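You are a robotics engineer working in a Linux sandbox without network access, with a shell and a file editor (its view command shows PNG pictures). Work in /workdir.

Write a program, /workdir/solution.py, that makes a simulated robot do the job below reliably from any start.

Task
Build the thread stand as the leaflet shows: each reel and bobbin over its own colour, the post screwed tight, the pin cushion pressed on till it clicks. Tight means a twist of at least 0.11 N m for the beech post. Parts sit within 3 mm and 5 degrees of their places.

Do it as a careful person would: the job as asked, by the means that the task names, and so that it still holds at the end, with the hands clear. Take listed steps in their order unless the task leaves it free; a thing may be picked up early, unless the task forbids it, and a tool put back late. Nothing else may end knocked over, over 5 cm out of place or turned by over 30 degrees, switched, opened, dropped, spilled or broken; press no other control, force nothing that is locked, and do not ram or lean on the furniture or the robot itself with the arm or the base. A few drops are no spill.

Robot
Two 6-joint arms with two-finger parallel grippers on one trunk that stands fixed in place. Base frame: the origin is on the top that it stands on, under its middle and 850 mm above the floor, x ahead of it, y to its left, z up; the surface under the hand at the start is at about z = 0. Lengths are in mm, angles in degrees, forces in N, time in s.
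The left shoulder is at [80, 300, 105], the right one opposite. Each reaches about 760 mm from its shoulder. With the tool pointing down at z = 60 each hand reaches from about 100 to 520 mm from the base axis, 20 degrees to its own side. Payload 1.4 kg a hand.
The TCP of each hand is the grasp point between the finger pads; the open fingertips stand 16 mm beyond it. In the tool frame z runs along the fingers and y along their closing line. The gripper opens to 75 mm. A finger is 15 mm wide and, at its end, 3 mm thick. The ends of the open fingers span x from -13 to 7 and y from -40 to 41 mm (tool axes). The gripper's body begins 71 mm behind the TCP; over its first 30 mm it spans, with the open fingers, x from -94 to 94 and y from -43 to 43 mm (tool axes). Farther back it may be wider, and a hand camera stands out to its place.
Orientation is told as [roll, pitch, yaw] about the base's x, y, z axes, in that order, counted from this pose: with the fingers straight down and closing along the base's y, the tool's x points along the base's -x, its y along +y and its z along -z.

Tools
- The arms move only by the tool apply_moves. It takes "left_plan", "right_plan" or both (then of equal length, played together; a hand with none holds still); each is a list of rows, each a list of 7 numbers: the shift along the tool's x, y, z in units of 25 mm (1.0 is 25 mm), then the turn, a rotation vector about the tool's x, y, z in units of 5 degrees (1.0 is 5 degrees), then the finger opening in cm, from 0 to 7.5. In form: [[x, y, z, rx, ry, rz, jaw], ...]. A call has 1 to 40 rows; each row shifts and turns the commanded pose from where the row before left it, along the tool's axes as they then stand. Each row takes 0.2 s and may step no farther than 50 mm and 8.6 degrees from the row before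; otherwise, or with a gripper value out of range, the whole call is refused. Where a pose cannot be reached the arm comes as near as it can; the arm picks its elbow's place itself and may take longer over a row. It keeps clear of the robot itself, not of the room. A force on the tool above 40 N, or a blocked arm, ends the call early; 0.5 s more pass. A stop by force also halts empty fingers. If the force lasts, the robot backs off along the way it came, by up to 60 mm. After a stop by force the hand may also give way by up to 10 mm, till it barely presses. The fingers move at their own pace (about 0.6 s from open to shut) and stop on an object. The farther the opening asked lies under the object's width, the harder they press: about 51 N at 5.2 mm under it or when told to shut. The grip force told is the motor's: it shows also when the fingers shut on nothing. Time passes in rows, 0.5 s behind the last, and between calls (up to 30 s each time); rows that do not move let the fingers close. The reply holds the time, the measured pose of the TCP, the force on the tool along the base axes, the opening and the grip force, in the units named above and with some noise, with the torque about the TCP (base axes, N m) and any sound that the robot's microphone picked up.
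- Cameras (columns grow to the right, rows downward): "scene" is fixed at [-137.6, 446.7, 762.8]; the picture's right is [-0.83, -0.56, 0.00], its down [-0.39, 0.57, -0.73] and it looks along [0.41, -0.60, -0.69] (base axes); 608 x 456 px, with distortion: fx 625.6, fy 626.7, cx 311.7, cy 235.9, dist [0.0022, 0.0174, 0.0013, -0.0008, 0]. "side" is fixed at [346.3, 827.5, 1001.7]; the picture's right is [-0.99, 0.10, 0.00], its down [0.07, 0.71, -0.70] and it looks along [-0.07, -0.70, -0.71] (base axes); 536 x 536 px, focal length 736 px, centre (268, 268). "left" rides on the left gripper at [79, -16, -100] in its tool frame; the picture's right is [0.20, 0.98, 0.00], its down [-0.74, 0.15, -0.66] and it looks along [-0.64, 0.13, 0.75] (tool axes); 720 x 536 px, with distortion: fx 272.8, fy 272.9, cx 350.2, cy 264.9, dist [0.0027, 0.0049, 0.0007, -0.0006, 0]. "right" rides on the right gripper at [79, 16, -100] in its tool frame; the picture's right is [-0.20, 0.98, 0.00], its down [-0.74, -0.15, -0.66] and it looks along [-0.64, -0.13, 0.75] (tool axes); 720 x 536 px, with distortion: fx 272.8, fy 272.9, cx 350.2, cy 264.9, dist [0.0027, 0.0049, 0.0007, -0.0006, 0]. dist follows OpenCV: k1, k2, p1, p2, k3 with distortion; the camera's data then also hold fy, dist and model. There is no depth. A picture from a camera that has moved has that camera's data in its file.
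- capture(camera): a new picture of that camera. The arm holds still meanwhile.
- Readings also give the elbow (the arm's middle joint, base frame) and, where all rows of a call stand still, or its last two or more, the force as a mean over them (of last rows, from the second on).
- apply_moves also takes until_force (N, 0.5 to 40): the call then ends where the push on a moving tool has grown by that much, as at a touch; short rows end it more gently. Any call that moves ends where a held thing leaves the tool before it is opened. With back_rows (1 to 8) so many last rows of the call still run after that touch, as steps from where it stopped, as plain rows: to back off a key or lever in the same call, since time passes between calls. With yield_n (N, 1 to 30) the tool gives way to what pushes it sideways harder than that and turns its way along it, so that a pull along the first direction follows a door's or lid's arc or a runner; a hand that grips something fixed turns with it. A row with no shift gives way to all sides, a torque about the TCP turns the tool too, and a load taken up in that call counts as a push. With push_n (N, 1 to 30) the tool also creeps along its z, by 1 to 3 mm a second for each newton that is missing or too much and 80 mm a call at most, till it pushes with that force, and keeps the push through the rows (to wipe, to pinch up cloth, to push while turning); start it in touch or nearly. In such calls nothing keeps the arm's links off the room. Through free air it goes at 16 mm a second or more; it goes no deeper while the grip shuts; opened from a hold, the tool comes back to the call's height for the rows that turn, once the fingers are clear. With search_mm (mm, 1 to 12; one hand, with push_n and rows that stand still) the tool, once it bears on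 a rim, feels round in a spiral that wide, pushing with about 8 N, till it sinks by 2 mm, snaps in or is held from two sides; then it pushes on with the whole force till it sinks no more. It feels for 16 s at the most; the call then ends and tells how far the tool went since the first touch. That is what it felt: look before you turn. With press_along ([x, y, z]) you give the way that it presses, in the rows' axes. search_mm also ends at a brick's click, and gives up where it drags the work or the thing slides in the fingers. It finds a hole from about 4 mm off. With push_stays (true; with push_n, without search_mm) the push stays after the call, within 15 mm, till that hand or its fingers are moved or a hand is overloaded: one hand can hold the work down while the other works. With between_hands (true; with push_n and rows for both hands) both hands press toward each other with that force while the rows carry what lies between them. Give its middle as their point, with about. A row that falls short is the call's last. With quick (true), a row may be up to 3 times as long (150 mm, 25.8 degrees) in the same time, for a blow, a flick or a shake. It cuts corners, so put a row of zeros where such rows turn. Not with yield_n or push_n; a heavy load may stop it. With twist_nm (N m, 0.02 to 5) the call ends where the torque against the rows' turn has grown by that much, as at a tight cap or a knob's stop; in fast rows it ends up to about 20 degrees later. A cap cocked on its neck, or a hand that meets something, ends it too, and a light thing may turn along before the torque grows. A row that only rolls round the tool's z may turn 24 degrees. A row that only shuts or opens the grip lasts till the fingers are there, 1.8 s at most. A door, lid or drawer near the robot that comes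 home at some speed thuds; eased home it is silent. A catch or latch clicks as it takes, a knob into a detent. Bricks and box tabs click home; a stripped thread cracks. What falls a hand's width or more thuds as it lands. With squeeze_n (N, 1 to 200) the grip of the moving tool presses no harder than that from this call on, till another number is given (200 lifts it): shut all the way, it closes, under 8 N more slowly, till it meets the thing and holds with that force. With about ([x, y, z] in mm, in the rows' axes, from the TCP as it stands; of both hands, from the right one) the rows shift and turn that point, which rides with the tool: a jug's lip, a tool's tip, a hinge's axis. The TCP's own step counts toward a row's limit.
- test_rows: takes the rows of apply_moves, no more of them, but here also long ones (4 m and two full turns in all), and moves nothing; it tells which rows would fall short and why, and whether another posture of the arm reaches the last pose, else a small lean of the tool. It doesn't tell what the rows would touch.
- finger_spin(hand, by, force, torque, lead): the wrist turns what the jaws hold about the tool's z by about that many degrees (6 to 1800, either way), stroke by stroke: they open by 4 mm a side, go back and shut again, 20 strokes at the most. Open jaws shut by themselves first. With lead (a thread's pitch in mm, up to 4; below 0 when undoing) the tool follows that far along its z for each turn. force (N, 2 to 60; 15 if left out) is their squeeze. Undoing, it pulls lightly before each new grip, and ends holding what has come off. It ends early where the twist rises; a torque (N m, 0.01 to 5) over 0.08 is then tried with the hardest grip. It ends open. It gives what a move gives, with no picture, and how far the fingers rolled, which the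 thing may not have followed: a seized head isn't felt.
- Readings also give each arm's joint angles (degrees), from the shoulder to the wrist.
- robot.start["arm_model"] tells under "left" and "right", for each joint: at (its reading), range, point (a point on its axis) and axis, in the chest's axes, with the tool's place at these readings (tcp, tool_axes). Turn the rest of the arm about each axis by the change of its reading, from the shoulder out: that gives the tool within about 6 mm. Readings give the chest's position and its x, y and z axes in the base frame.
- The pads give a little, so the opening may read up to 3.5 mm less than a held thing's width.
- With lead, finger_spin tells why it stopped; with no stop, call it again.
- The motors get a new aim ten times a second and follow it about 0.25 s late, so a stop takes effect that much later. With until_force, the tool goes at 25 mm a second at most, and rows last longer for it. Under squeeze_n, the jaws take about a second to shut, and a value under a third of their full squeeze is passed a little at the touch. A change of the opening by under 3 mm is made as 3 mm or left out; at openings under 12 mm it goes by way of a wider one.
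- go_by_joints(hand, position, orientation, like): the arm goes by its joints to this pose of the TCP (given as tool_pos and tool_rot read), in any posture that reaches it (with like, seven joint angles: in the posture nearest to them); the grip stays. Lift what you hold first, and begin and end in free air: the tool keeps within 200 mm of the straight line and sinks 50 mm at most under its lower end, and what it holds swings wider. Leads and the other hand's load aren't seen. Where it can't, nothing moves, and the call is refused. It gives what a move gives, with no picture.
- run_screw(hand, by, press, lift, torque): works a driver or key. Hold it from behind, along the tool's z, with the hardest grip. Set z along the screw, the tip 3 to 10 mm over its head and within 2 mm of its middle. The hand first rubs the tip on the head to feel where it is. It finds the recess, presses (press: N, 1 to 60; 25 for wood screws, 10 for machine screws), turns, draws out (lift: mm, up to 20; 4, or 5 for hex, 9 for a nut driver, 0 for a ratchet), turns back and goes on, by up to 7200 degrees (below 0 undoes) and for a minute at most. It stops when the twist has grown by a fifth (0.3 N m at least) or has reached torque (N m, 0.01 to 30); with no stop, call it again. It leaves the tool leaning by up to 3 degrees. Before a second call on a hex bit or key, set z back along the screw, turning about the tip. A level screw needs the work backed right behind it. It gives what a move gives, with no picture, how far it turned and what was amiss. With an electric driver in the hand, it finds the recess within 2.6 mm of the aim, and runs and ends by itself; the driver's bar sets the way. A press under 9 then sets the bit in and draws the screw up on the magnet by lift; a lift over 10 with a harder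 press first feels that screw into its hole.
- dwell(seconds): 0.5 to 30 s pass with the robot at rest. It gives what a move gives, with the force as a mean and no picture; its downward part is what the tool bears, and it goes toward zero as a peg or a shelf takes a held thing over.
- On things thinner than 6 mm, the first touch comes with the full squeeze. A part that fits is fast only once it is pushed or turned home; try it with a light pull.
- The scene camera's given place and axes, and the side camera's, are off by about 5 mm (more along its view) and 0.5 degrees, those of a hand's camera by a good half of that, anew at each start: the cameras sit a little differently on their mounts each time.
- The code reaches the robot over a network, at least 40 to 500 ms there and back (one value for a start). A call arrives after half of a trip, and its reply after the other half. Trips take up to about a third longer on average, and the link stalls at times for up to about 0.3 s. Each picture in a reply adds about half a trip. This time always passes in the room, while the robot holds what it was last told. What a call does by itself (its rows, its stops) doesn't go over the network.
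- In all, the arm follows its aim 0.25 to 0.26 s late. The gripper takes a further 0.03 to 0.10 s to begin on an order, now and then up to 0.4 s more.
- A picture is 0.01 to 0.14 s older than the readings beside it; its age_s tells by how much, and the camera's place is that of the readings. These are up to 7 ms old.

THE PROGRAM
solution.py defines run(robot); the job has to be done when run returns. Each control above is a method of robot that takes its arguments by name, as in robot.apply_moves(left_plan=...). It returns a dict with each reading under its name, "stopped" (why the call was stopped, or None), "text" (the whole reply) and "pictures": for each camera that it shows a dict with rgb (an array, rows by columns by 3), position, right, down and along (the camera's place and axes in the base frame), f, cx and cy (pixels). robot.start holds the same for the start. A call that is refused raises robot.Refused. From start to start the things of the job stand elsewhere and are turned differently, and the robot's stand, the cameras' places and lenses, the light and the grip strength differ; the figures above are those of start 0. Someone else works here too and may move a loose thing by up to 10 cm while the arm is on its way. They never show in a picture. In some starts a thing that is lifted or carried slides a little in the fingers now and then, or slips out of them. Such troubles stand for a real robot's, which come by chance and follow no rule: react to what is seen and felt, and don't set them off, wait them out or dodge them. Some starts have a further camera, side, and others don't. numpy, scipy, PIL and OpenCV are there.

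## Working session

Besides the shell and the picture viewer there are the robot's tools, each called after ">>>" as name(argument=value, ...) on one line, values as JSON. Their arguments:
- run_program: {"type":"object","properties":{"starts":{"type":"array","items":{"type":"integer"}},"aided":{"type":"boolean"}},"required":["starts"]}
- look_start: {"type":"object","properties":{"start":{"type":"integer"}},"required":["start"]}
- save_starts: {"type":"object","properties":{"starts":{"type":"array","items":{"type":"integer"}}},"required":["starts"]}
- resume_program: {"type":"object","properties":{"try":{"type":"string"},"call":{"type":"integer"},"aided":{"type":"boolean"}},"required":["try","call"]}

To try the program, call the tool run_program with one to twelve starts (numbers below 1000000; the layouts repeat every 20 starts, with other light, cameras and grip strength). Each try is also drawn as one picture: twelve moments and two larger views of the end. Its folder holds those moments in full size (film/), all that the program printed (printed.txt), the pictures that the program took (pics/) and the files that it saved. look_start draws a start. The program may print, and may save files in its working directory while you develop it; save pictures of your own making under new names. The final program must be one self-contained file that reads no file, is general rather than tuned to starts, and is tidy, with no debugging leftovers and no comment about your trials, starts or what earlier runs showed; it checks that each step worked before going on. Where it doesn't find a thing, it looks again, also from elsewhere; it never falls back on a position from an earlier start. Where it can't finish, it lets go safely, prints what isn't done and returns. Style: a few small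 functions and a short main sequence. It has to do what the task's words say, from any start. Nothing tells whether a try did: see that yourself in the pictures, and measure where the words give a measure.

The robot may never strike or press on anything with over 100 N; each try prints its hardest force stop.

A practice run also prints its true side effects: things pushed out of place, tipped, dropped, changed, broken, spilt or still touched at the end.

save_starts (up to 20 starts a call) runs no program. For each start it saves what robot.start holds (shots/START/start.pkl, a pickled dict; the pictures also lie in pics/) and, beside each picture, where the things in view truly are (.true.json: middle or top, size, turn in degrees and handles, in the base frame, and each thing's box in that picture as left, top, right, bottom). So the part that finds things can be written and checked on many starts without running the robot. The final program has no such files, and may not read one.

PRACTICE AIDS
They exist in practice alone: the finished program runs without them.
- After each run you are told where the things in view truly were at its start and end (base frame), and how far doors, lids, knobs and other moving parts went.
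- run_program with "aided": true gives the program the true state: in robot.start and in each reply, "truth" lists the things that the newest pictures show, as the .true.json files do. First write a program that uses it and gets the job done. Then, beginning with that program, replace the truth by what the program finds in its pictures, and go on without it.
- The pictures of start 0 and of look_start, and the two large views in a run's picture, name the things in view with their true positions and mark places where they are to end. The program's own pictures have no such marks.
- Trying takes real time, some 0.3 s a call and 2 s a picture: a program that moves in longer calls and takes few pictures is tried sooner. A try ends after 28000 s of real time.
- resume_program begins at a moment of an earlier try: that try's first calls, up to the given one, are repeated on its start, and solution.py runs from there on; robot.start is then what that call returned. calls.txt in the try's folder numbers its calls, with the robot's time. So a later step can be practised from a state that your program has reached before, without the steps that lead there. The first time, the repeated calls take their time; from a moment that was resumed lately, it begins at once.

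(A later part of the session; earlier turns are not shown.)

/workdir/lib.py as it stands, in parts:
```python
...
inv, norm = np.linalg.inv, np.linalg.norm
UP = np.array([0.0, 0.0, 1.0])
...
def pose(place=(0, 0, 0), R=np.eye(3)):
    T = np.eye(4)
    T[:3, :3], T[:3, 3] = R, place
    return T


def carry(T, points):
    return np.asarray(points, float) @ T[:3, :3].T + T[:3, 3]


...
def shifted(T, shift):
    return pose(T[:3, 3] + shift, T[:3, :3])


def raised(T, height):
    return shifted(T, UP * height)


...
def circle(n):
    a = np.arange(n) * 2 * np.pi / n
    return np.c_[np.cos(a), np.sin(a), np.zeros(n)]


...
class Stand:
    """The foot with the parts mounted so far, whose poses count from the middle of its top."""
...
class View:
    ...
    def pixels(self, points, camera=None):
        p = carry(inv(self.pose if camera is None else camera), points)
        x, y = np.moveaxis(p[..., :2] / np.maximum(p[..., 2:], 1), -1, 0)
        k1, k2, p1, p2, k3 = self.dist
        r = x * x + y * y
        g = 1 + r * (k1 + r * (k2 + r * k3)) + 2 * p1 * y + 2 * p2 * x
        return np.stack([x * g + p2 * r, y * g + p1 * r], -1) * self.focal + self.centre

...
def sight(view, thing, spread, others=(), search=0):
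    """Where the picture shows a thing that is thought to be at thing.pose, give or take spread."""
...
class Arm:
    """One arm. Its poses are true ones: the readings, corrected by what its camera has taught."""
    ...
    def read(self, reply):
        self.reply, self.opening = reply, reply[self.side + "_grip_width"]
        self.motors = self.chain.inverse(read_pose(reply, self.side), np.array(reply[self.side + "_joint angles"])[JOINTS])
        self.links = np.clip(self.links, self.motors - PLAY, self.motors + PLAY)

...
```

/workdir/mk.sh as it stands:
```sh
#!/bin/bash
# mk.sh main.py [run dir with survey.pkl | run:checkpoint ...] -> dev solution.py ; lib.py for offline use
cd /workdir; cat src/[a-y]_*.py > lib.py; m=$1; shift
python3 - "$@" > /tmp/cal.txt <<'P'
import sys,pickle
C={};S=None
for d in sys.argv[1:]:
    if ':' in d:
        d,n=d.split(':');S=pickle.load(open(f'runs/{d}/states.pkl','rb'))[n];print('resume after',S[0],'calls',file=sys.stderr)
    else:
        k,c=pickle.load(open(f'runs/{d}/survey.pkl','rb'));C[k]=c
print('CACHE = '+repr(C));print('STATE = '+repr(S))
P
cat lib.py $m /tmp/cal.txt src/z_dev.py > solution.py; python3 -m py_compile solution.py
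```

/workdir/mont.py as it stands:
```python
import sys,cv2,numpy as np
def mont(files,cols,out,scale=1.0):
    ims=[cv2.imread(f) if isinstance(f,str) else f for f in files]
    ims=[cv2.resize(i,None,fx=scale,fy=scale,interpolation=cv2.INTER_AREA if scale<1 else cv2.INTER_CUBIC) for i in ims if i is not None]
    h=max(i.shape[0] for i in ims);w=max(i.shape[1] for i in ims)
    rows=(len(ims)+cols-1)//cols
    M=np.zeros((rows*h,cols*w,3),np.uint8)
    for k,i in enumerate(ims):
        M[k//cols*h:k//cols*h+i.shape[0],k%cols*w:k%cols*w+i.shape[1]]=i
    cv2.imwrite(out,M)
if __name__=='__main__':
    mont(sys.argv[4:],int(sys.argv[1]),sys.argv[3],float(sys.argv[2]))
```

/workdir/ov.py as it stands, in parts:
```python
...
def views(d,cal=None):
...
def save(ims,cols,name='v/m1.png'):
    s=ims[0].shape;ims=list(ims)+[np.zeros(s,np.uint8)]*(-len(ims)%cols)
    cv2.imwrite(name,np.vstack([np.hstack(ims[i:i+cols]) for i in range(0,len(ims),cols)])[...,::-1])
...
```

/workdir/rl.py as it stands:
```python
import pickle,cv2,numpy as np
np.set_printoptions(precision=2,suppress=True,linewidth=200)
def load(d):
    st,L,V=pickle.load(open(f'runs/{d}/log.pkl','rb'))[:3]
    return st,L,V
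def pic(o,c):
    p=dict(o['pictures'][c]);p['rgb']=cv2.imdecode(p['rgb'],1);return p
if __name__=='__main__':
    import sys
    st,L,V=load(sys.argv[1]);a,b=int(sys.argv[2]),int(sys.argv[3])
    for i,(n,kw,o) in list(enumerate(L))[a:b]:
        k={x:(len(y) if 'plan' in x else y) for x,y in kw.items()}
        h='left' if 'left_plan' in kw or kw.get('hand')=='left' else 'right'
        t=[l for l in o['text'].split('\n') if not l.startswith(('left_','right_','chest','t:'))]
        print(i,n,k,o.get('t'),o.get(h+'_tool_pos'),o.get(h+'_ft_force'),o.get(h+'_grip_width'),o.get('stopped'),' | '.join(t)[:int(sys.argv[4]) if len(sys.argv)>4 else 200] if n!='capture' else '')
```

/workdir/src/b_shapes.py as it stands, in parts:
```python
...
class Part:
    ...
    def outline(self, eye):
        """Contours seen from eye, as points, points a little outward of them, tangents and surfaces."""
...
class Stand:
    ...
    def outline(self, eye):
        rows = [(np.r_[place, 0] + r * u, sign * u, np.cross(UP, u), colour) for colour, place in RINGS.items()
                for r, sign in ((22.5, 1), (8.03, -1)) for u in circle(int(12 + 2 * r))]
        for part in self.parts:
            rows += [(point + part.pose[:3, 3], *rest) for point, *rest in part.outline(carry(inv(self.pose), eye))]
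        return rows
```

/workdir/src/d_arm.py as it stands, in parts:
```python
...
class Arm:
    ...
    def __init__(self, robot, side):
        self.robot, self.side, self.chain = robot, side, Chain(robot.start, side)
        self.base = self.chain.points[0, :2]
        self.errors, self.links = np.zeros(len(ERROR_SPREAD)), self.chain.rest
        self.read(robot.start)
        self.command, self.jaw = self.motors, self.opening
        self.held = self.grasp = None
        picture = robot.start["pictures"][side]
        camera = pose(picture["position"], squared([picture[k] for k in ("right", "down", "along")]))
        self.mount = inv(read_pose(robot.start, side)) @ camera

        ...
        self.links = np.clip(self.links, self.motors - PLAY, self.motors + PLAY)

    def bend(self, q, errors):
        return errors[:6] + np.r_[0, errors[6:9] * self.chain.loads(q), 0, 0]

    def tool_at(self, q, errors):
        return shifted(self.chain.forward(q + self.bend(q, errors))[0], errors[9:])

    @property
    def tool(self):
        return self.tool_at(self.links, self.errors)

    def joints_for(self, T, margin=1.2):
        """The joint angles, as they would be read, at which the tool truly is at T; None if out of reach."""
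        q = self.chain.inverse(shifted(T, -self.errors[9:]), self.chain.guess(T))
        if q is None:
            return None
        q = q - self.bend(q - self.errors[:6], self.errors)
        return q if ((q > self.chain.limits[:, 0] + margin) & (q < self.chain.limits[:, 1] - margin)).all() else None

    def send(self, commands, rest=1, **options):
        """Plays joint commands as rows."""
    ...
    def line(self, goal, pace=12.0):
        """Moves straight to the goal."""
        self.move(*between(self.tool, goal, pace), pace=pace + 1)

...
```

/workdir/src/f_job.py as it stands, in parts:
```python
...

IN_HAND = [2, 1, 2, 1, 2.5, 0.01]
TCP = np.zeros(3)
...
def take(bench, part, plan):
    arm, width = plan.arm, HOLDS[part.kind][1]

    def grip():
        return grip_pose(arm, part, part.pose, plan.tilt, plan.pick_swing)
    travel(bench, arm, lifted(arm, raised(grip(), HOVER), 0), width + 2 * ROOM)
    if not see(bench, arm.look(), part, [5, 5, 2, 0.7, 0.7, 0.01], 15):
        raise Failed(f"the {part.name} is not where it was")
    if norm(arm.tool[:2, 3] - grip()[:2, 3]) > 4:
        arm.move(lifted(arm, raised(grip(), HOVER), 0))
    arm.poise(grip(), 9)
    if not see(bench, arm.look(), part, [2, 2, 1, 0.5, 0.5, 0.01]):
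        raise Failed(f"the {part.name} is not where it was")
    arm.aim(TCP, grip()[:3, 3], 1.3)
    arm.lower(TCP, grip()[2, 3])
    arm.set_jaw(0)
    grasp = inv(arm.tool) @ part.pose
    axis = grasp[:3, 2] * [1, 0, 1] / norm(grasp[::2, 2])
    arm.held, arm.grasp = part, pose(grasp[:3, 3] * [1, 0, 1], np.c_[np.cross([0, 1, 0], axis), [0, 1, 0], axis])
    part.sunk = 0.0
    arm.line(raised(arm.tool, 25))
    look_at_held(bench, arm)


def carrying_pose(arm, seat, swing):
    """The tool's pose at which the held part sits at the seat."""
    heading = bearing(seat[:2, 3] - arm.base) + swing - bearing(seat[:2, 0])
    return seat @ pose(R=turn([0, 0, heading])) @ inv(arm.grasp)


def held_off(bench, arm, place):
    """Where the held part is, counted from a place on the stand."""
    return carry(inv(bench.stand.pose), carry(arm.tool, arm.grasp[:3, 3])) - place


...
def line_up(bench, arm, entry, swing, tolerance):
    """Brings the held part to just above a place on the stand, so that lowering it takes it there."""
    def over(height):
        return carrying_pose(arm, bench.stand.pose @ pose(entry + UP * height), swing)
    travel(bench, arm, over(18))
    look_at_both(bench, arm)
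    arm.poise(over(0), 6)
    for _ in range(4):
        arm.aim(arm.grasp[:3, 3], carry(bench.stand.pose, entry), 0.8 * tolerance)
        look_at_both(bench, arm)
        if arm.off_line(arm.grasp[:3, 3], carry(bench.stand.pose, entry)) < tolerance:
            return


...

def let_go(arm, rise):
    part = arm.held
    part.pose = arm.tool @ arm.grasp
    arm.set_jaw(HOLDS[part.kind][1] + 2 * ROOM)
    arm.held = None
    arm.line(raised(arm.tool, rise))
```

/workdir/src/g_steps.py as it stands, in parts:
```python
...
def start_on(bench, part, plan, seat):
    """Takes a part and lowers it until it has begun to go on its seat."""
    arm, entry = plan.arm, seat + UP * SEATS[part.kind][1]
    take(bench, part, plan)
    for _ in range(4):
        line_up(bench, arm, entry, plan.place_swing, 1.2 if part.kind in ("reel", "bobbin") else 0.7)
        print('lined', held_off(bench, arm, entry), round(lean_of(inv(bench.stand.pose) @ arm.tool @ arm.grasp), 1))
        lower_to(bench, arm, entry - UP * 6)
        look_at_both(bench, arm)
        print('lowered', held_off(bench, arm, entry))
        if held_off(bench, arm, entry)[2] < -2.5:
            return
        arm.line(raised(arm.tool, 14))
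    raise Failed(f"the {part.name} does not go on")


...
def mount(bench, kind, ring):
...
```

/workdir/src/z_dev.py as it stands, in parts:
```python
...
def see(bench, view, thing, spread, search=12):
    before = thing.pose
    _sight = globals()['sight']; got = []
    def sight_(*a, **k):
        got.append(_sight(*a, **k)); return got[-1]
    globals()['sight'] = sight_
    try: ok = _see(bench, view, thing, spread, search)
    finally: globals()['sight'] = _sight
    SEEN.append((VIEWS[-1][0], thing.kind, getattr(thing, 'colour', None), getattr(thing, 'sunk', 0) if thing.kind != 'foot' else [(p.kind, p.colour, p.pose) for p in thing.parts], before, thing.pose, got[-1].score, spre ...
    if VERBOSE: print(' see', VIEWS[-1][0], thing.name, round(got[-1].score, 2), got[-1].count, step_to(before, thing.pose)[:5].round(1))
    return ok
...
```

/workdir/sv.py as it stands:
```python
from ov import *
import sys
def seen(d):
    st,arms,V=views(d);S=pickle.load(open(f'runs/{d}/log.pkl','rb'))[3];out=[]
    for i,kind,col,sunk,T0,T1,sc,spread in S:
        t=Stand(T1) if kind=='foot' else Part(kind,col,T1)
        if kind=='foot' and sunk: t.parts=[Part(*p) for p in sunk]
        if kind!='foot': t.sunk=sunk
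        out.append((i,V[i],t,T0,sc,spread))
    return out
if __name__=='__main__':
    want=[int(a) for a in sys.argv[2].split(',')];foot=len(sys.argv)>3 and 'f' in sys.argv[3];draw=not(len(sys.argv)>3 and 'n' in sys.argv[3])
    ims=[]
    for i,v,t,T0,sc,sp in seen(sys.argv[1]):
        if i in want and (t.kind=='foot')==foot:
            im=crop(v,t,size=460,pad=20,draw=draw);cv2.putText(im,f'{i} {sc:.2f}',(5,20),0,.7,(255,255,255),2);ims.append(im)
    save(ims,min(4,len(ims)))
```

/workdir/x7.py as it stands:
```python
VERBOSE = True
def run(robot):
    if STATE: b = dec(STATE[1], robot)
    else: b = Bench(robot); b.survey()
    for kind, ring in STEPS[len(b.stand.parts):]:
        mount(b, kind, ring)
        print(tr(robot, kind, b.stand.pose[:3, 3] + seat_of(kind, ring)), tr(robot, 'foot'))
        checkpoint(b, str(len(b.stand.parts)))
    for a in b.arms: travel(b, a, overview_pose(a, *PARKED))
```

>>> resume_program(try="012_start17", call=71, aided=true)

```text
start 17: the program ran to its end; ended at 342 s after 56 calls; force stops 0; side effects: ts pin3 is still touched; picture: runs/013_start17/film.png
truly, at the start (base frame, mm): stone stand foot middle [300.0, -50.0, 21.0], turned -90.0 degrees; brass spindle middle [345.0, 232.0, 53.0], turned -90.0 degrees; red cotton reel middle [335.0, -300.0, 25.0], turned -90.0 degrees; red machine bobbin middle [265.0, -250.0, 10.0], turned -90.0 degrees; brass spindle middle [345.0, 187.0, 53.0], turned -90.0 degrees; blue cotton reel middle [335.0, -198.0, 25.0], turned -90.0 degrees; blue machine bobbin middle [265.0, -352.0, 10.0], turned -90.0 degrees; brass spindle middle [345.0, 143.0, 53.0], turned -90.0 degrees; yellow cotton reel middle [335.0, -352.0, 25.0], turned -90.0 degrees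; yellow machine bobbin middle [265.0, -199.0, 10.0], turned -90.0 degrees; brass spindle middle [345.0, 97.0, 53.0], turned -90.0 degrees; green cotton reel middle [335.0, -249.0, 25.0], turned -90.0 degrees; green machine bobbin middle [265.0, -301.0, 10.0], turned -90.0 degrees; beech post middle [268.0, 210.0, 58.0], turned -90.0 degrees; purple pin cushion middle [268.0, 125.0, 22.0], turned -90.0 degrees; reel tray middle [300.0, -275.0, 6.0], turned -90.0 degrees
truly, at the end (base frame, mm): stone stand foot middle [300.0, -50.0, 21.0], turned -90.0 degrees; brass spindle middle [345.0, 232.0, 53.0], turned -90.0 degrees; red cotton reel middle [335.0, -300.0, 25.0], turned -90.0 degrees; red machine bobbin middle [265.0, -250.0, 10.0], turned -90.0 degrees; brass spindle middle [345.0, 187.0, 53.0], turned -90.0 degrees; blue cotton reel middle [335.0, -198.0, 25.0], turned -90.0 degrees; blue machine bobbin middle [265.0, -352.0, 10.0], turned -90.0 degrees; brass spindle middle [345.0, 142.0, 53.0], turned -90.0 degrees; yellow cotton reel middle [335.0, -352.0, 25.0], turned -90.0 degrees; yellow machine bobbin middle [265.0, -199.0, 10.0], turned -90.0 degrees; brass spindle middle [350.0, -97.0, 84.0], turned -94.0 degrees; green cotton reel middle [335.0, -249.0, 25.0], turned -90.0 degrees; green machine bobbin middle [265.0, -301.0, 10.0], turned -90.0 degrees; beech post middle [300.0, -50.0, 83.0], turned -141.0 degrees; purple pin cushion middle [268.0, 125.0, 22.0], turned -90.0 degrees; reel tray middle [300.0, -275.0, 6.0], turned -90.0 degrees
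spindle green right (17, -12, 0)
 see 2 brass spindle 0.91 88 [0.2 1.2 1.1 0.  0.4]
 see 4 brass spindle 0.95 89 [-1.6 -1.2  0.2  0.1  0.1]
 see 8 brass spindle 0.91 66 [ 0.4  0.4  0.2  0.1 -1.7]
 see 11 brass spindle 0.92 69 [-0.4 -0.   0.4 -0.2  0.2]
 see 11 foot 0.85 344 [ 0.8 -0.9 -0.5  0.1  0.1]
 see 14 brass spindle 0.83 69 [ 0.3  0.   0.2 -0.  -0.5]
 see 14 foot 0.82 358 [ 0.2  0.5 -0.2 -0.1 -0.1]
lined [ 0.74 -0.09  3.25] 1.0
 see 16 brass spindle 0.84 68 [ 0.1  0.   0.1  0.  -0.3]
 see 16 foot 0.82 358 [-0.3 -0.  -0.2 -0.1  0.2]
lowered [0.58 0.05 2.18]
 see 19 brass spindle 0.91 68 [ 0.1 -0.1  0.2 -0.1 -0.3]
 see 19 foot 0.85 348 [-0.2  0.2  0.1  0.  -0.2]
 see 23 brass spindle 0.91 68 [ 0.1 -0.1  0.  -0.1 -0.1]
 see 23 foot 0.81 355 [-0.3  0.3 -0.   0.1  0. ]
lined [1.11 0.22 6.63] 1.2
 see 25 brass spindle 0.86 68 [-0.1  0.   0.  -0.   0.3]
 see 25 foot 0.81 359 [-0.1 -0.1 -0.4 -0.1  0.1]
lowered [0.87 0.15 2.17]
 see 28 brass spindle 0.92 67 [ 0.  -0.1  0.3 -0.1 -0.1]
 see 28 foot 0.85 352 [ 0.3  0.4  0.8  0.2 -0. ]
 see 31 brass spindle 0.86 67 [0.1 0.  0.  0.1 0.1]
 see 31 foot 0.8 359 [ 0.3 -0.5 -0.1 -0.1 -0. ]
 see 41 brass spindle 0.85 68 [ 0.1 -0.   0.3 -0.   0.2]
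 see 41 foot 0.83 361 [-0.5  0.1 -0.   0.1  0.1]
lined [0.79 0.3  2.1 ] 0.7
 see 43 brass spindle 0.85 68 [-0.1 -0.   0.1 -0.1  0.1]
 see 43 foot 0.82 362 [-0.4  0.1 -0.7 -0.1  0.1]
lowered [ 0.72 -0.12  2.22]
 see 46 brass spindle 0.89 68 [-0.1 -0.   0.3 -0.1 -0.1]
 see 46 foot 0.85 355 [ 0.5  0.5  0.7  0.1 -0.2]
 see 52 brass spindle 0.86 67 [0.  0.  0.3 0.1 0.1]
 see 52 foot 0.8 358 [-0.2 -0.3  0.1 -0.   0. ]
lined [0.88 0.81 4.02] 0.8
 see 54 brass spindle 0.85 68 [ 0.  -0.   0.1 -0.1 -0.1]
 see 54 foot 0.81 360 [-0.1 -0.1 -0.5 -0.1  0.1]
lowered [0.79 0.92 2.37]
Traceback (most recent call last):
  File "solution.py", line 1234, in run
    _run(tap)
    ~~~~^^^^^
  File "solution.py", line 1171, in run
    mount(b, kind, ring)
    ~~~~~^^^^^^^^^^^^^^^
  File "solution.py", line 1155, in mount
    start_on(bench, part, plan, seat)
    ~~~~~~~~^^^^^^^^^^^^^^^^^^^^^^^^^
  File "solution.py", line 1091, in start_on
    raise Failed(f"the {part.name} does not go on")
<run_path>.Failed: the brass spindle does not go on
```

```bash
cd /workdir && cat pf.py; cat > t.py <<'E'
from sv import *
import json,glob
S=seen('013_start17')
ims=[]
for i,v,t,T0,sc,sp in S:
    if i in(14,16) and t.kind=='spindle':
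        c=v.pixels(t.pose[:3,3]+UP*8);k=14;size=600
        M=np.array([[-k,0,size/2+k*c[0]],[0,-k,size/2+k*c[1]]])
        im=cv2.warpAffine(v.rgb,M,(size,size),flags=cv2.INTER_CUBIC).clip(0,255).astype(np.uint8)
        f=[x for x in S if x[0]==i and x[2].kind=='foot'][0][2]
        im0=im.copy()
        for p in np.r_[v.outline(t,[]).pixels,v.outline(f,[]).pixels,v.pixels(carry(f.pose,circle(20)*3.3+[48,-48,0]))]: cv2.circle(im,tuple((M@np.r_[p,1]).round().astype(int).tolist()),1,(0,255,255),-1)
        ims+=[im0,im];print([x for x in v.truth if 'spindle' in x['name']][-2:])
save(ims,2)
print({tuple(t['size']) for f in glob.glob('shots/*/*scene*.true.json')+glob.glob('shots/*/pics/*scene*.true.json') for t in (lambda j:j if isinstance(j,list) else j['things'])(json.load(open(f)))})
E
python3 t.py
```

```text
from ov import *
import lib
from scipy.spatial import cKDTree
def fitprof(kind,make,p0,items,sig=None,rounds=3,spread=(3,3,2,.4,.4,.01)):
    p=np.array(p0,float);p0=p.copy();sig=np.ones(len(p)) if sig is None else np.array(sig,float)
    poses=[T for v,c,T in items];spread=np.array(spread)
    for rd in range(rounds):
        lib.PROFILES[kind]=make(*p);E=[]
        for k,(v,c,T) in enumerate(items):
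            part=Part(kind,c,poses[k] if rd else T);s=sight(v,part,spread,search=0 if rd else 6)
            if s.count==0: E.append(None);continue
            poses[k]=part.pose=s.pose;o=v.outline(part,());off,cl=colour_edges(v,o,2)
            E.append((o.pixels+off[:,None]*o.normals,cl,o.normals,s.score))
        # linearise
        H=np.diag(sig**-2.);g=-(p-p0)/sig**2;res=[]
        for k,(v,c,T) in enumerate(items):
            if E[k] is None: continue
            e,cl,n,sc=E[k]
            def miss(pp,st):
                lib.PROFILES[kind]=make(*pp);part=Part(kind,c,nudged(poses[k],st));o=v.outline(part,())
                d,i=cKDTree(np.c_[o.pixels,o.normals*4]).query(np.c_[e,n*4]);return ((o.pixels[i]-e)*o.normals[i]).sum(1)
            m=miss(p,np.zeros(6));Jp=np.array([miss(p+.02*u,np.zeros(6))-m for u in np.eye(len(p))]).T/.02;Js=np.array([miss(p,.02*u)-m for u in np.eye(6)]).T/.02
            bad=(np.abs(Jp).max(1)>8)|(np.abs(Js).max(1)>12)
            w=cl*~bad/(1+(m/.6)**2)**2/.5**2;res.append(np.sqrt((w*m*m).sum()/w.sum()))
            A=Js.T@(Js*w[:,None])+np.diag(spread**-2.);B=Js.T@(Jp*w[:,None]);gs=-Js.T@(w*m)-step_to(T,poses[k])/spread**2
            H+=Jp.T@(Jp*w[:,None])-B.T@np.linalg.solve(A,B);g+=-Jp.T@(w*m)-B.T@np.linalg.solve(A,gs)
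        p=p+np.linalg.solve(H,g)
    lib.PROFILES[kind]=make(*p)
    print(kind,p,'sd',np.sqrt(np.diag(inv(H))),'res',np.mean(res),'scores',np.array([e[3] for e in E if e]))
    print('  mean step',np.mean([step_to(T,q) for (v,c,T),q in zip(items,poses)],0))
    return p,poses
if __name__=='__main__':
    st,arms,V=views('004_start17',1);ims=[]
    def show(kind,items,poses,idx): ims.extend(crop(items[i][0],Part(kind,items[i][1],poses[i]),size=380) for i in idx)
    it=[(V[i],'wood',pose([268,210,4])) for i in (60,62,64,70,72,74)]
    p,P=fitprof('post',lambda r,a,w,b,c,d,e,g:[(0,0,'own'),(r,0,'own'),(r,a,'own'),(w,b,'own'),(w,c,'own'),(r,d,'own'),(r,e,'own'),(g,e,'own'),(g,106,'own'),(g-1,107,'own'),(0,107,None)],[13.3,22,8.7,31,57,66,95,4.8],it,[.3,2,1,2,2,2,2,1]);show('post',it,P,(0,2,5))
    it=[(V[i],'brass',pose([345,y,8])) for i in (68,72,74,76) for y in (232,187)]
    p,P=fitprof('spindle',lambda R,a,b,r,t,h:[(0,0,None),(3,0,None),(3,a,'own'),(R,a,'own'),(R,b,'own'),(r,b,'own'),(r,h,'own'),(t,89,'own'),(0,89,None)],[7.3,18,26,2.9,1.7,86],it,[.3,.3,1,1,1,1]);show('spindle',it,P,(0,2,4))
    it=[(V[i],c,pose([335,y,4])) for i in (24,26,28,30) for c,y in (('red',-300),('green',-249))]
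    p,P=fitprof('reel',lambda R,r,t,b:[(b,0,'wood'),(R,0,'wood'),(R,t,'wood'),(r,t,'own'),(r,42-t,'wood'),(R,42-t,'wood'),(R,42,'wood'),(b,42,None)],[15.5,14.7,1.6,4.2],it,[.3,1,1,1]);show('reel',it,P,(0,4))
    it=[(V[i],c,pose([265,y,4])) for i in (32,34,36,30) for c,y in (('red',-250),('green',-301))]
    p,P=fitprof('bobbin',lambda R,h,b:[(b,0,'own'),(R,0,'own'),(R,h,'own'),(b,h,None)],[10.5,12,4.3],it,[.3,.3,1]);show('bobbin',it,P,(2,6))
    it=[(V[i],'purple',pose([268,125,4])) for i in (60,62,64,68,70,72,74,76)]
    p,P=fitprof('cushion',lambda R,h,a,b,c,d,e:[(0,0,'wood'),(R,0,'wood'),(R,h,'wood'),(a,h,'own'),(b,h+4,'own'),(c,h+9,'own'),(d,h+14,'own'),(e,34.5,'own'),(0,36,None)],[22.5,16,20,23,22.5,18,10],it,[1,2,2,1,1,2,2],5);show('cushion',it,P,(4,6))
    f=pickle.load(open('runs/004_start17/cal.pkl','rb'))[2];it=[]
    for i in (13,15,17,19,21,49,51,53,55,57):
        it.append((V[i],'brass',sight(V[i],Foot(f),[5,5,5,1,1,1]).pose))
    p,P=fitprof('stud',lambda R,t,r,h:[(0,0,'own'),(R,0,'own'),(R,t,'own'),(r,t,'own'),(r,h-1,'own'),(r-1,h,'own'),(0,h,None)],[12.5,1.2,3,15],it,[1,1,1,3],5,(.1,.1,.1,.1,.1,.01));show('stud',it,P,(1,2,3))
    save(ims,5)Traceback (most recent call last):
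  File "/workdir/t.py", line 3, in <module>
    S=seen('013_start17')
  File "/workdir/sv.py", line 4, in seen
    st,arms,V=views(d);S=pickle.load(open(f'runs/{d}/log.pkl','rb'))[3];out=[]
              ~~~~~^^^
  File "/workdir/ov.py", line 7, in views
    arms={h:Arm(rb,h) for h in('right','left')}
            ~~~^^^^^^
  File "/workdir/lib.py", line 584, in __init__
    picture = robot.start["pictures"][side]
              ~~~~~~~~~~~~~~~~~~~~~~~^^^^^^
KeyError: 'left'
```

View /workdir/v/m1.png

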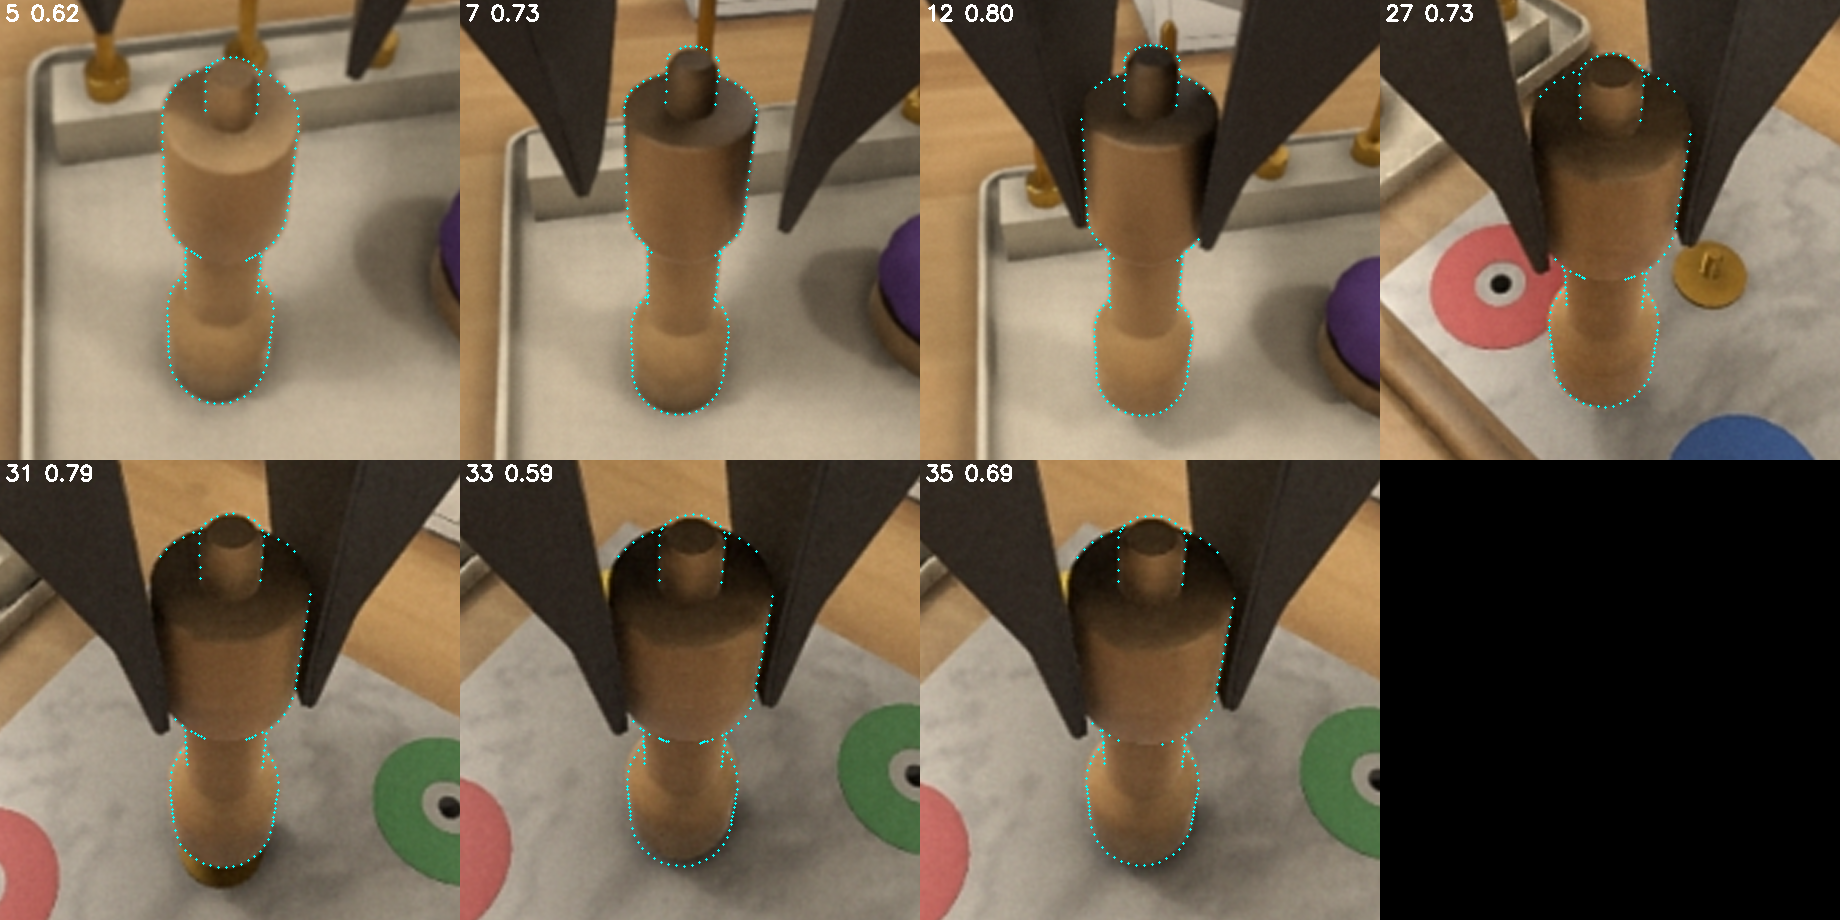

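```bash
cd /workdir && python3 - <<'E'
s=open('ov.py').read()
s=s.replace("arms={h:Arm(rb,h) for h in('right','left')}","arms={h:Arm(rb,h) if len(st['pictures'])>1 else None for h in('right','left')}")
open('ov.py','w').write(s)
E
python3 t.py
```

```text
[{'name': 'brass spindle', 'centre': [345.0, 142.0, 53.0], 'size': [15.0, 15.0, 89.0], 'yaw': -90.0, 'tilt': 0, 'foot_top_z': [8.0, 97.0]}, {'name': 'brass spindle', 'centre': [351.0, -97.0, 73.0], 'size': [15.0, 15.0, 89.0], 'yaw': -94.0, 'tilt': 1, 'foot_top_z': [28.0, 117.0]}]
[{'name': 'brass spindle', 'centre': [345.0, 142.0, 53.0], 'size': [15.0, 15.0, 89.0], 'yaw': -90.0, 'tilt': 0, 'foot_top_z': [8.0, 97.0]}, {'name': 'brass spindle', 'centre': [351.0, -97.0, 72.0], 'size': [15.0, 15.0, 89.0], 'yaw': -94.0, 'tilt': 1, 'foot_top_z': [27.0, 116.0]}]
{(210.0, 160.0, 12.0), (190.0, 160.0, 26.0), (31.0, 31.0, 42.0), (27.0, 27.0, 107.0), (21.0, 21.0, 12.0), (15.0, 15.0, 89.0), (156.0, 156.0, 41.0), (47.0, 47.0, 36.0)}
```

View /workdir/v/m1.png

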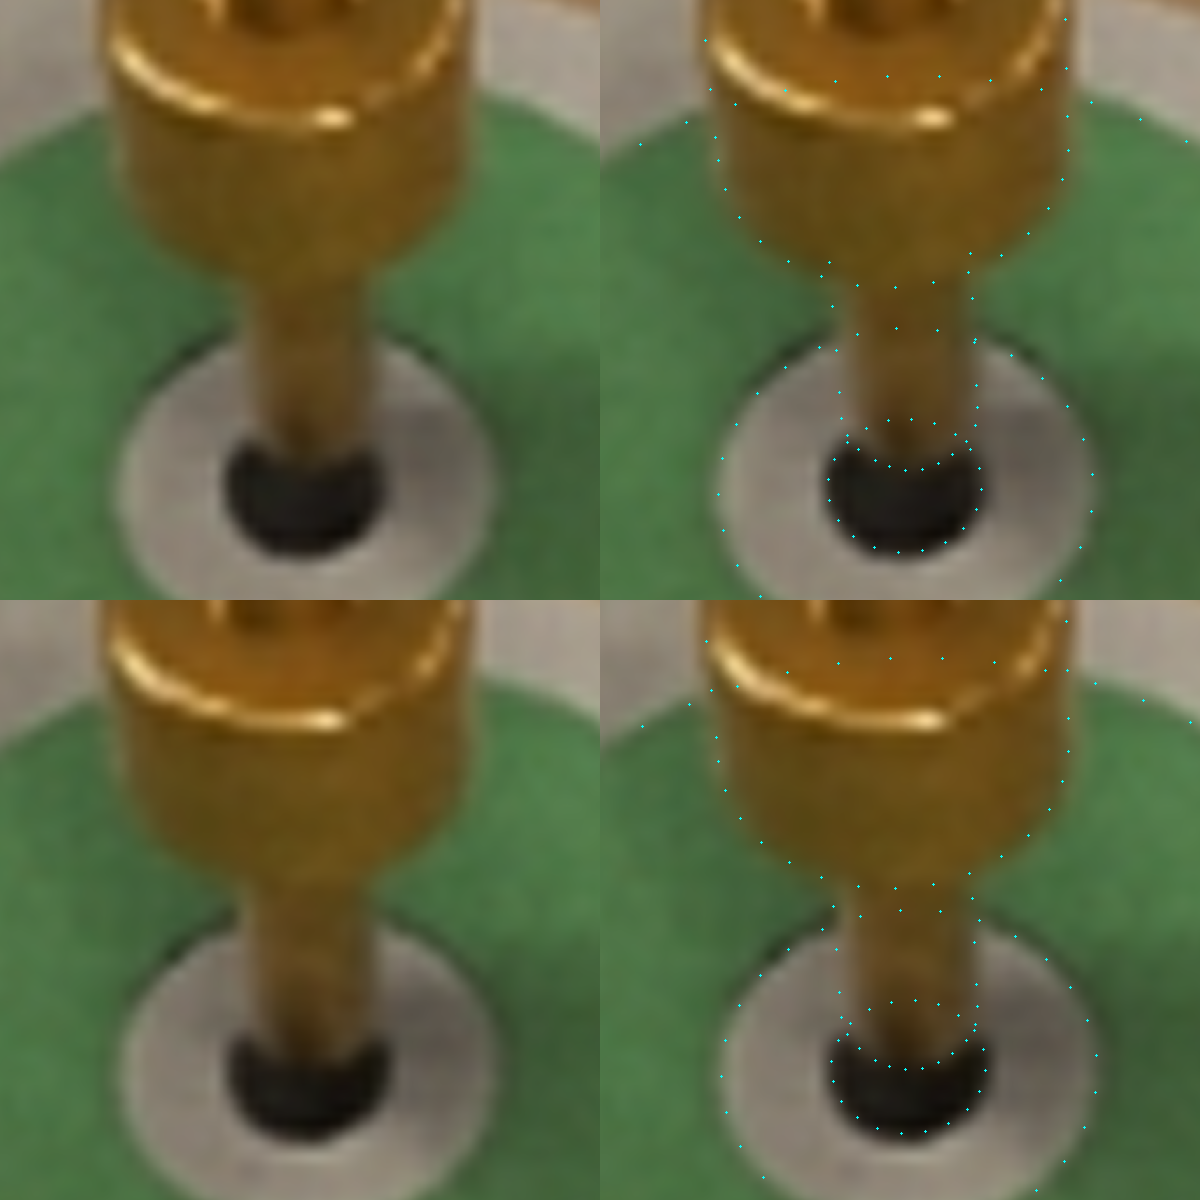

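```bash
cd /workdir && cat > t.py <<'E'
from sv import *
import lib
S=seen('013_start17')
g0=[inv(v.gripper.pose)@T0 for i,v,t,T0,sc,sp in S if i==8][0]
for i,v,t,T0,sc,sp in S:
    if i in(16,25,43,54) and t.kind=='spindle':
        f=[x for x in S if x[0]==i and x[2].kind=='foot'][0][2]
        f0=Stand(f.pose);f0.pose=sight(v,f0,[3,3,3,1,1,1],[t,f]).pose
        t.pose=v.gripper.pose@g0
        for k in range(2): s=sight(v,t,[2,1,2,1,.05,.01],[f],6);t.pose=s.pose
        print(i,round(s.score,2),carry(inv(f.pose),t.pose[:3,3])-[48,-48,0],carry(inv(f0.pose),t.pose[:3,3])-[48,-48,0],(inv(f0.pose)@t.pose)[:3,2]*57.3,[(x['centre'],x['tilt']) for x in v.truth if 'spindle' in x['name']][-1])
E
python3 t.py; python3 sv.py 013_start17 14,23,41 f
```

```text
16 0.81 [ 0.24 -0.31  1.71] [ 0.06 -0.42  1.74] [ 0.95  0.31 57.29] ([351.0, -97.0, 72.0], 1)
25 0.83 [ 0.56 -0.06  1.64] [ 0.37 -0.17  1.64] [ 1.73  0.98 57.27] ([352.0, -96.0, 72.0], 2)
43 0.85 [ 0.77 -0.04  1.35] [ 0.52 -0.18  1.26] [ 1.41  0.45 57.28] ([351.0, -97.0, 72.0], 2)
54 0.85 [0.87 1.08 1.31] [0.6  0.94 1.23] [ 1.6   0.31 57.28] ([351.0, -96.0, 72.0], 2)
```

View /workdir/v/m1.png

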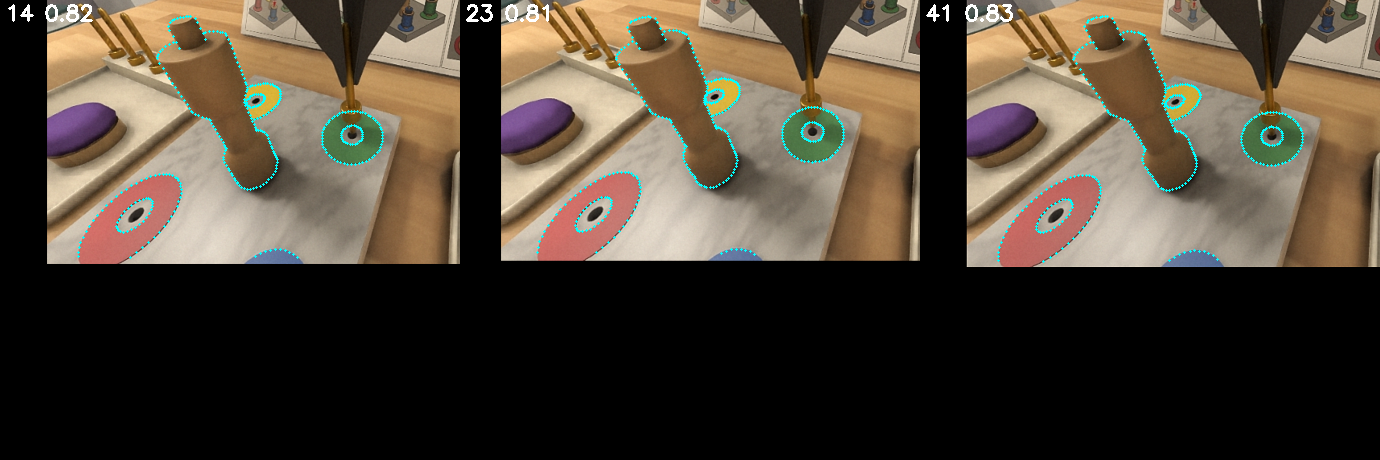

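```bash
cd /workdir && cat > t.py <<'E'
from ov import *
st,arms,V=views('006_start17',1)
f=pickle.load(open('runs/006_start17/cal.pkl','rb'))[2];ims=[]
print(list(V))
for i in list(V)[5:12]+list(V)[17:24]:
    v=V[i];s=sight(v,Stand(f),[8,8,8,2,2,2],search=10)
    if s.score<.8 or s.count<280: continue
    k=5;x,y=np.meshgrid(np.arange(-90,90,1/k),np.arange(90,-90,-1/k))
    px=v.pixels(carry(s.pose,np.stack([x,y,0*x],-1))).astype('f');im=cv2.remap(v.rgb,px[...,0],px[...,1],cv2.INTER_CUBIC).clip(0,255).astype(np.uint8)
    for e in(-78,78):
        im[int((90+e)*k),::6]=(0,255,255);im[::6,int((90+e)*k)]=(0,255,255)
    print(i,s.score,s.count,carry(inv(s.pose),v.pose[:3,3]));ims.append(im)
save([ims[1],ims[-2]],2)
E
python3 t.py
```

```text
Traceback (most recent call last):
  File "/workdir/t.py", line 2, in <module>
    st,arms,V=views('006_start17',1)
              ~~~~~^^^^^^^^^^^^^^^^^
  File "/workdir/ov.py", line 14, in views
    if cal: arms[h].locate(v)
            ~~~~~~~~~~~~~~^^^
  File "/workdir/lib.py", line 726, in locate
    view.gripper = Gripper(self.tool_at(view.joints, self.errors), view.opening)
                           ~~~~~~~~~~~~^^^^^^^^^^^^^^^^^^^^^^^^^^
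  File "/workdir/lib.py", line 597, in tool_at
    return shifted(self.chain.forward(q + self.bend(q, errors))[0], errors[9:])
                                          ~~~~~~~~~^^^^^^^^^^^
  File "/workdir/lib.py", line 594, in bend
    return errors[:6] + np.r_[0, errors[6:9] * self.chain.loads(q), 0, 0]
                                               ~~~~~~~~~~~~~~~~^^^
  File "/workdir/lib.py", line 568, in loads
    T, points, axes = self.forward(q)
                      ~~~~~~~~~~~~^^^
  File "/workdir/lib.py", line 540, in forward
    R = turn(axis * angle)
             ~~~~~^~~~~~~
ValueError: operands could not be broadcast together with shapes (3,) (6,) 
```

View /workdir/v/m1.png

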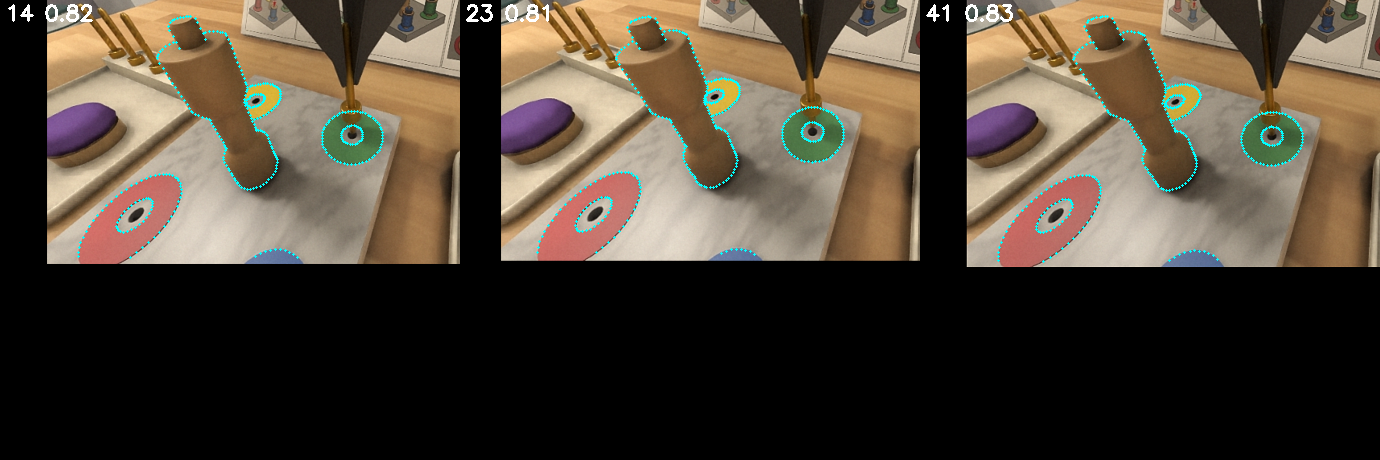

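```bash
cd /workdir && sed -i "s/views('006_start17',1)/views('006_start17')/" t.py && python3 t.py
```

```text
[5, 7, 9, 11, 13, 15, 17, 19, 21, 23, 25, 28, 30, 32, 34, 36, 38, 40, 42, 44, 46, 48, 50, 55, 58, 61, 64, 67, 70]
15 1.0 333 [ -97.14 -109.3   215.63]
17 1.0 340 [-170.16  -88.26  173.27]
19 0.9915417147251057 306 [ -39.3  -121.44  162.16]
21 1.0 340 [-155.61  -43.03  128.02]
23 1.0 296 [-72.45 -50.52 169.65]
25 0.9028213166144201 319 [-88.27 -67.94 111.94]
40 1.0 340 [-84.88 177.9  170.82]
42 1.0 331 [-129.5    34.64  161.83]
44 0.9998502853548242 336 [-37.95 147.35 126.46]
46 1.0 340 [-134.91  168.62  121.7 ]
48 1.0 289 [-60.73  59.78 168.36]
50 0.9866659777126615 315 [-73.69  79.06 109.74]
55 0.9970588235294118 340 [-148.2  -194.66  185.77]
```

View /workdir/v/m1.png

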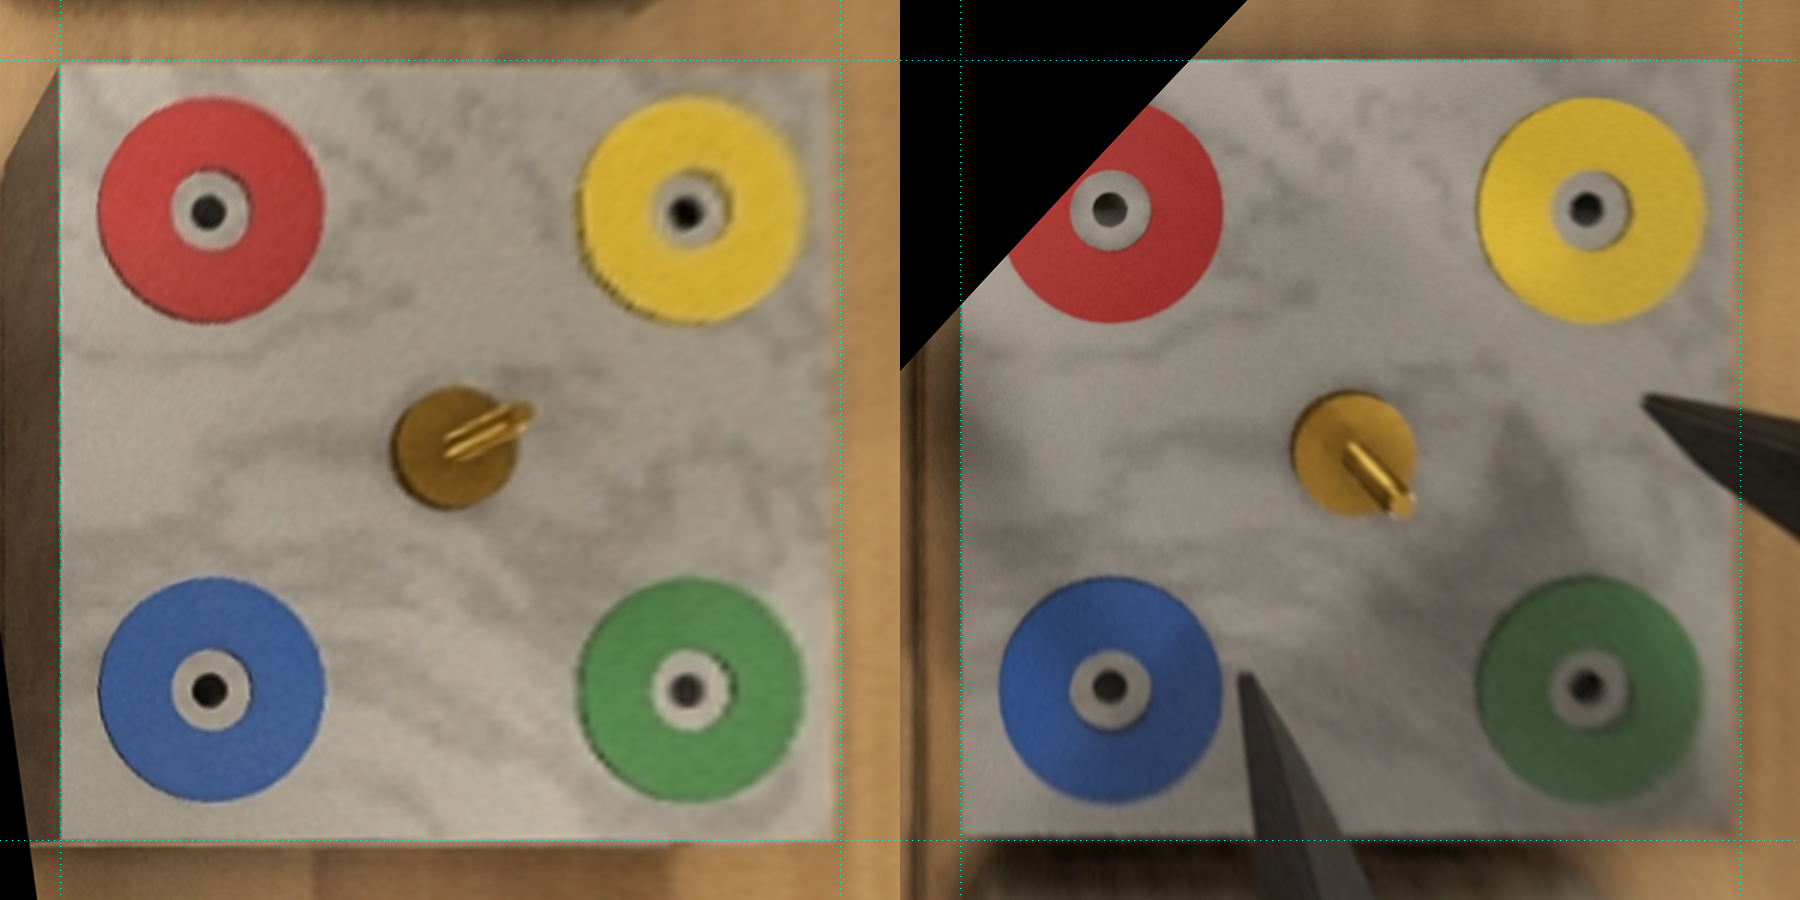

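```bash
cd /workdir && python3 - <<'E'
def sub(f,a,b,n=1):
    s=open(f).read(); assert s.count(a)==n,(f,a,s.count(a)); open(f,'w').write(s.replace(a,b))
f='src/f_job.py'
sub(f,'IN_HAND = [2, 1, 2, 1, 2.5, 0.01]','IN_HAND = [2, 1, 2, 1, 0.05, 0.01]')
sub(f,'''carry(arm.tool, arm.grasp[:3, 3])) - place''','carry(arm.tool, arm.tip)) - place')
sub(f,'arm.grasp[:3, 3], carry(bench','arm.tip, carry(bench',3)
sub(f,'''@ inv(arm.grasp)


def held_off''','''@ inv(shifted(arm.grasp, arm.felt))


def held_off''')
sub(f,'''    part.sunk = 0.0
''','''    part.sunk, arm.felt = 0.0, np.zeros(3)
''')
sub(f,'''def let_go(''','''def learn_from_touch(bench, arm, rim):
    """The held part bears on a rim of known height: that tells how far along the camera's ray it is."""
    ray = arm.tip - arm.mount[:3, 3]
    arm.felt = arm.felt - ray * np.clip(held_off(bench, arm, rim)[2], -3, 3) / (arm.tool[2, :3] @ ray)


def let_go(''')
f='src/d_arm.py'
sub(f,'self.held = self.grasp = None','self.held = self.grasp = self.felt = None')
sub(f,'''    def joints_for(''','''    @property
    def tip(self):
        """The lower end of the held part in the tool's frame: as seen, and corrected by touch."""
        return self.grasp[:3, 3] + self.felt

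    def joints_for(''')
f='src/g_steps.py'
sub(f,'''        arm.line(raised(arm.tool, 14))''','''        learn_from_touch(bench, arm, entry)
        arm.line(raised(arm.tool, 14))''')
sub('src/z_dev.py',"if VERBOSE: print","if VERBOSE or got[-1].score < 0.6: print")
E
sed -i 's/VERBOSE = True/VERBOSE = False/' x7.py; ./mk.sh x7.py 012_start17:1
```

```text
resume after 71 calls
```

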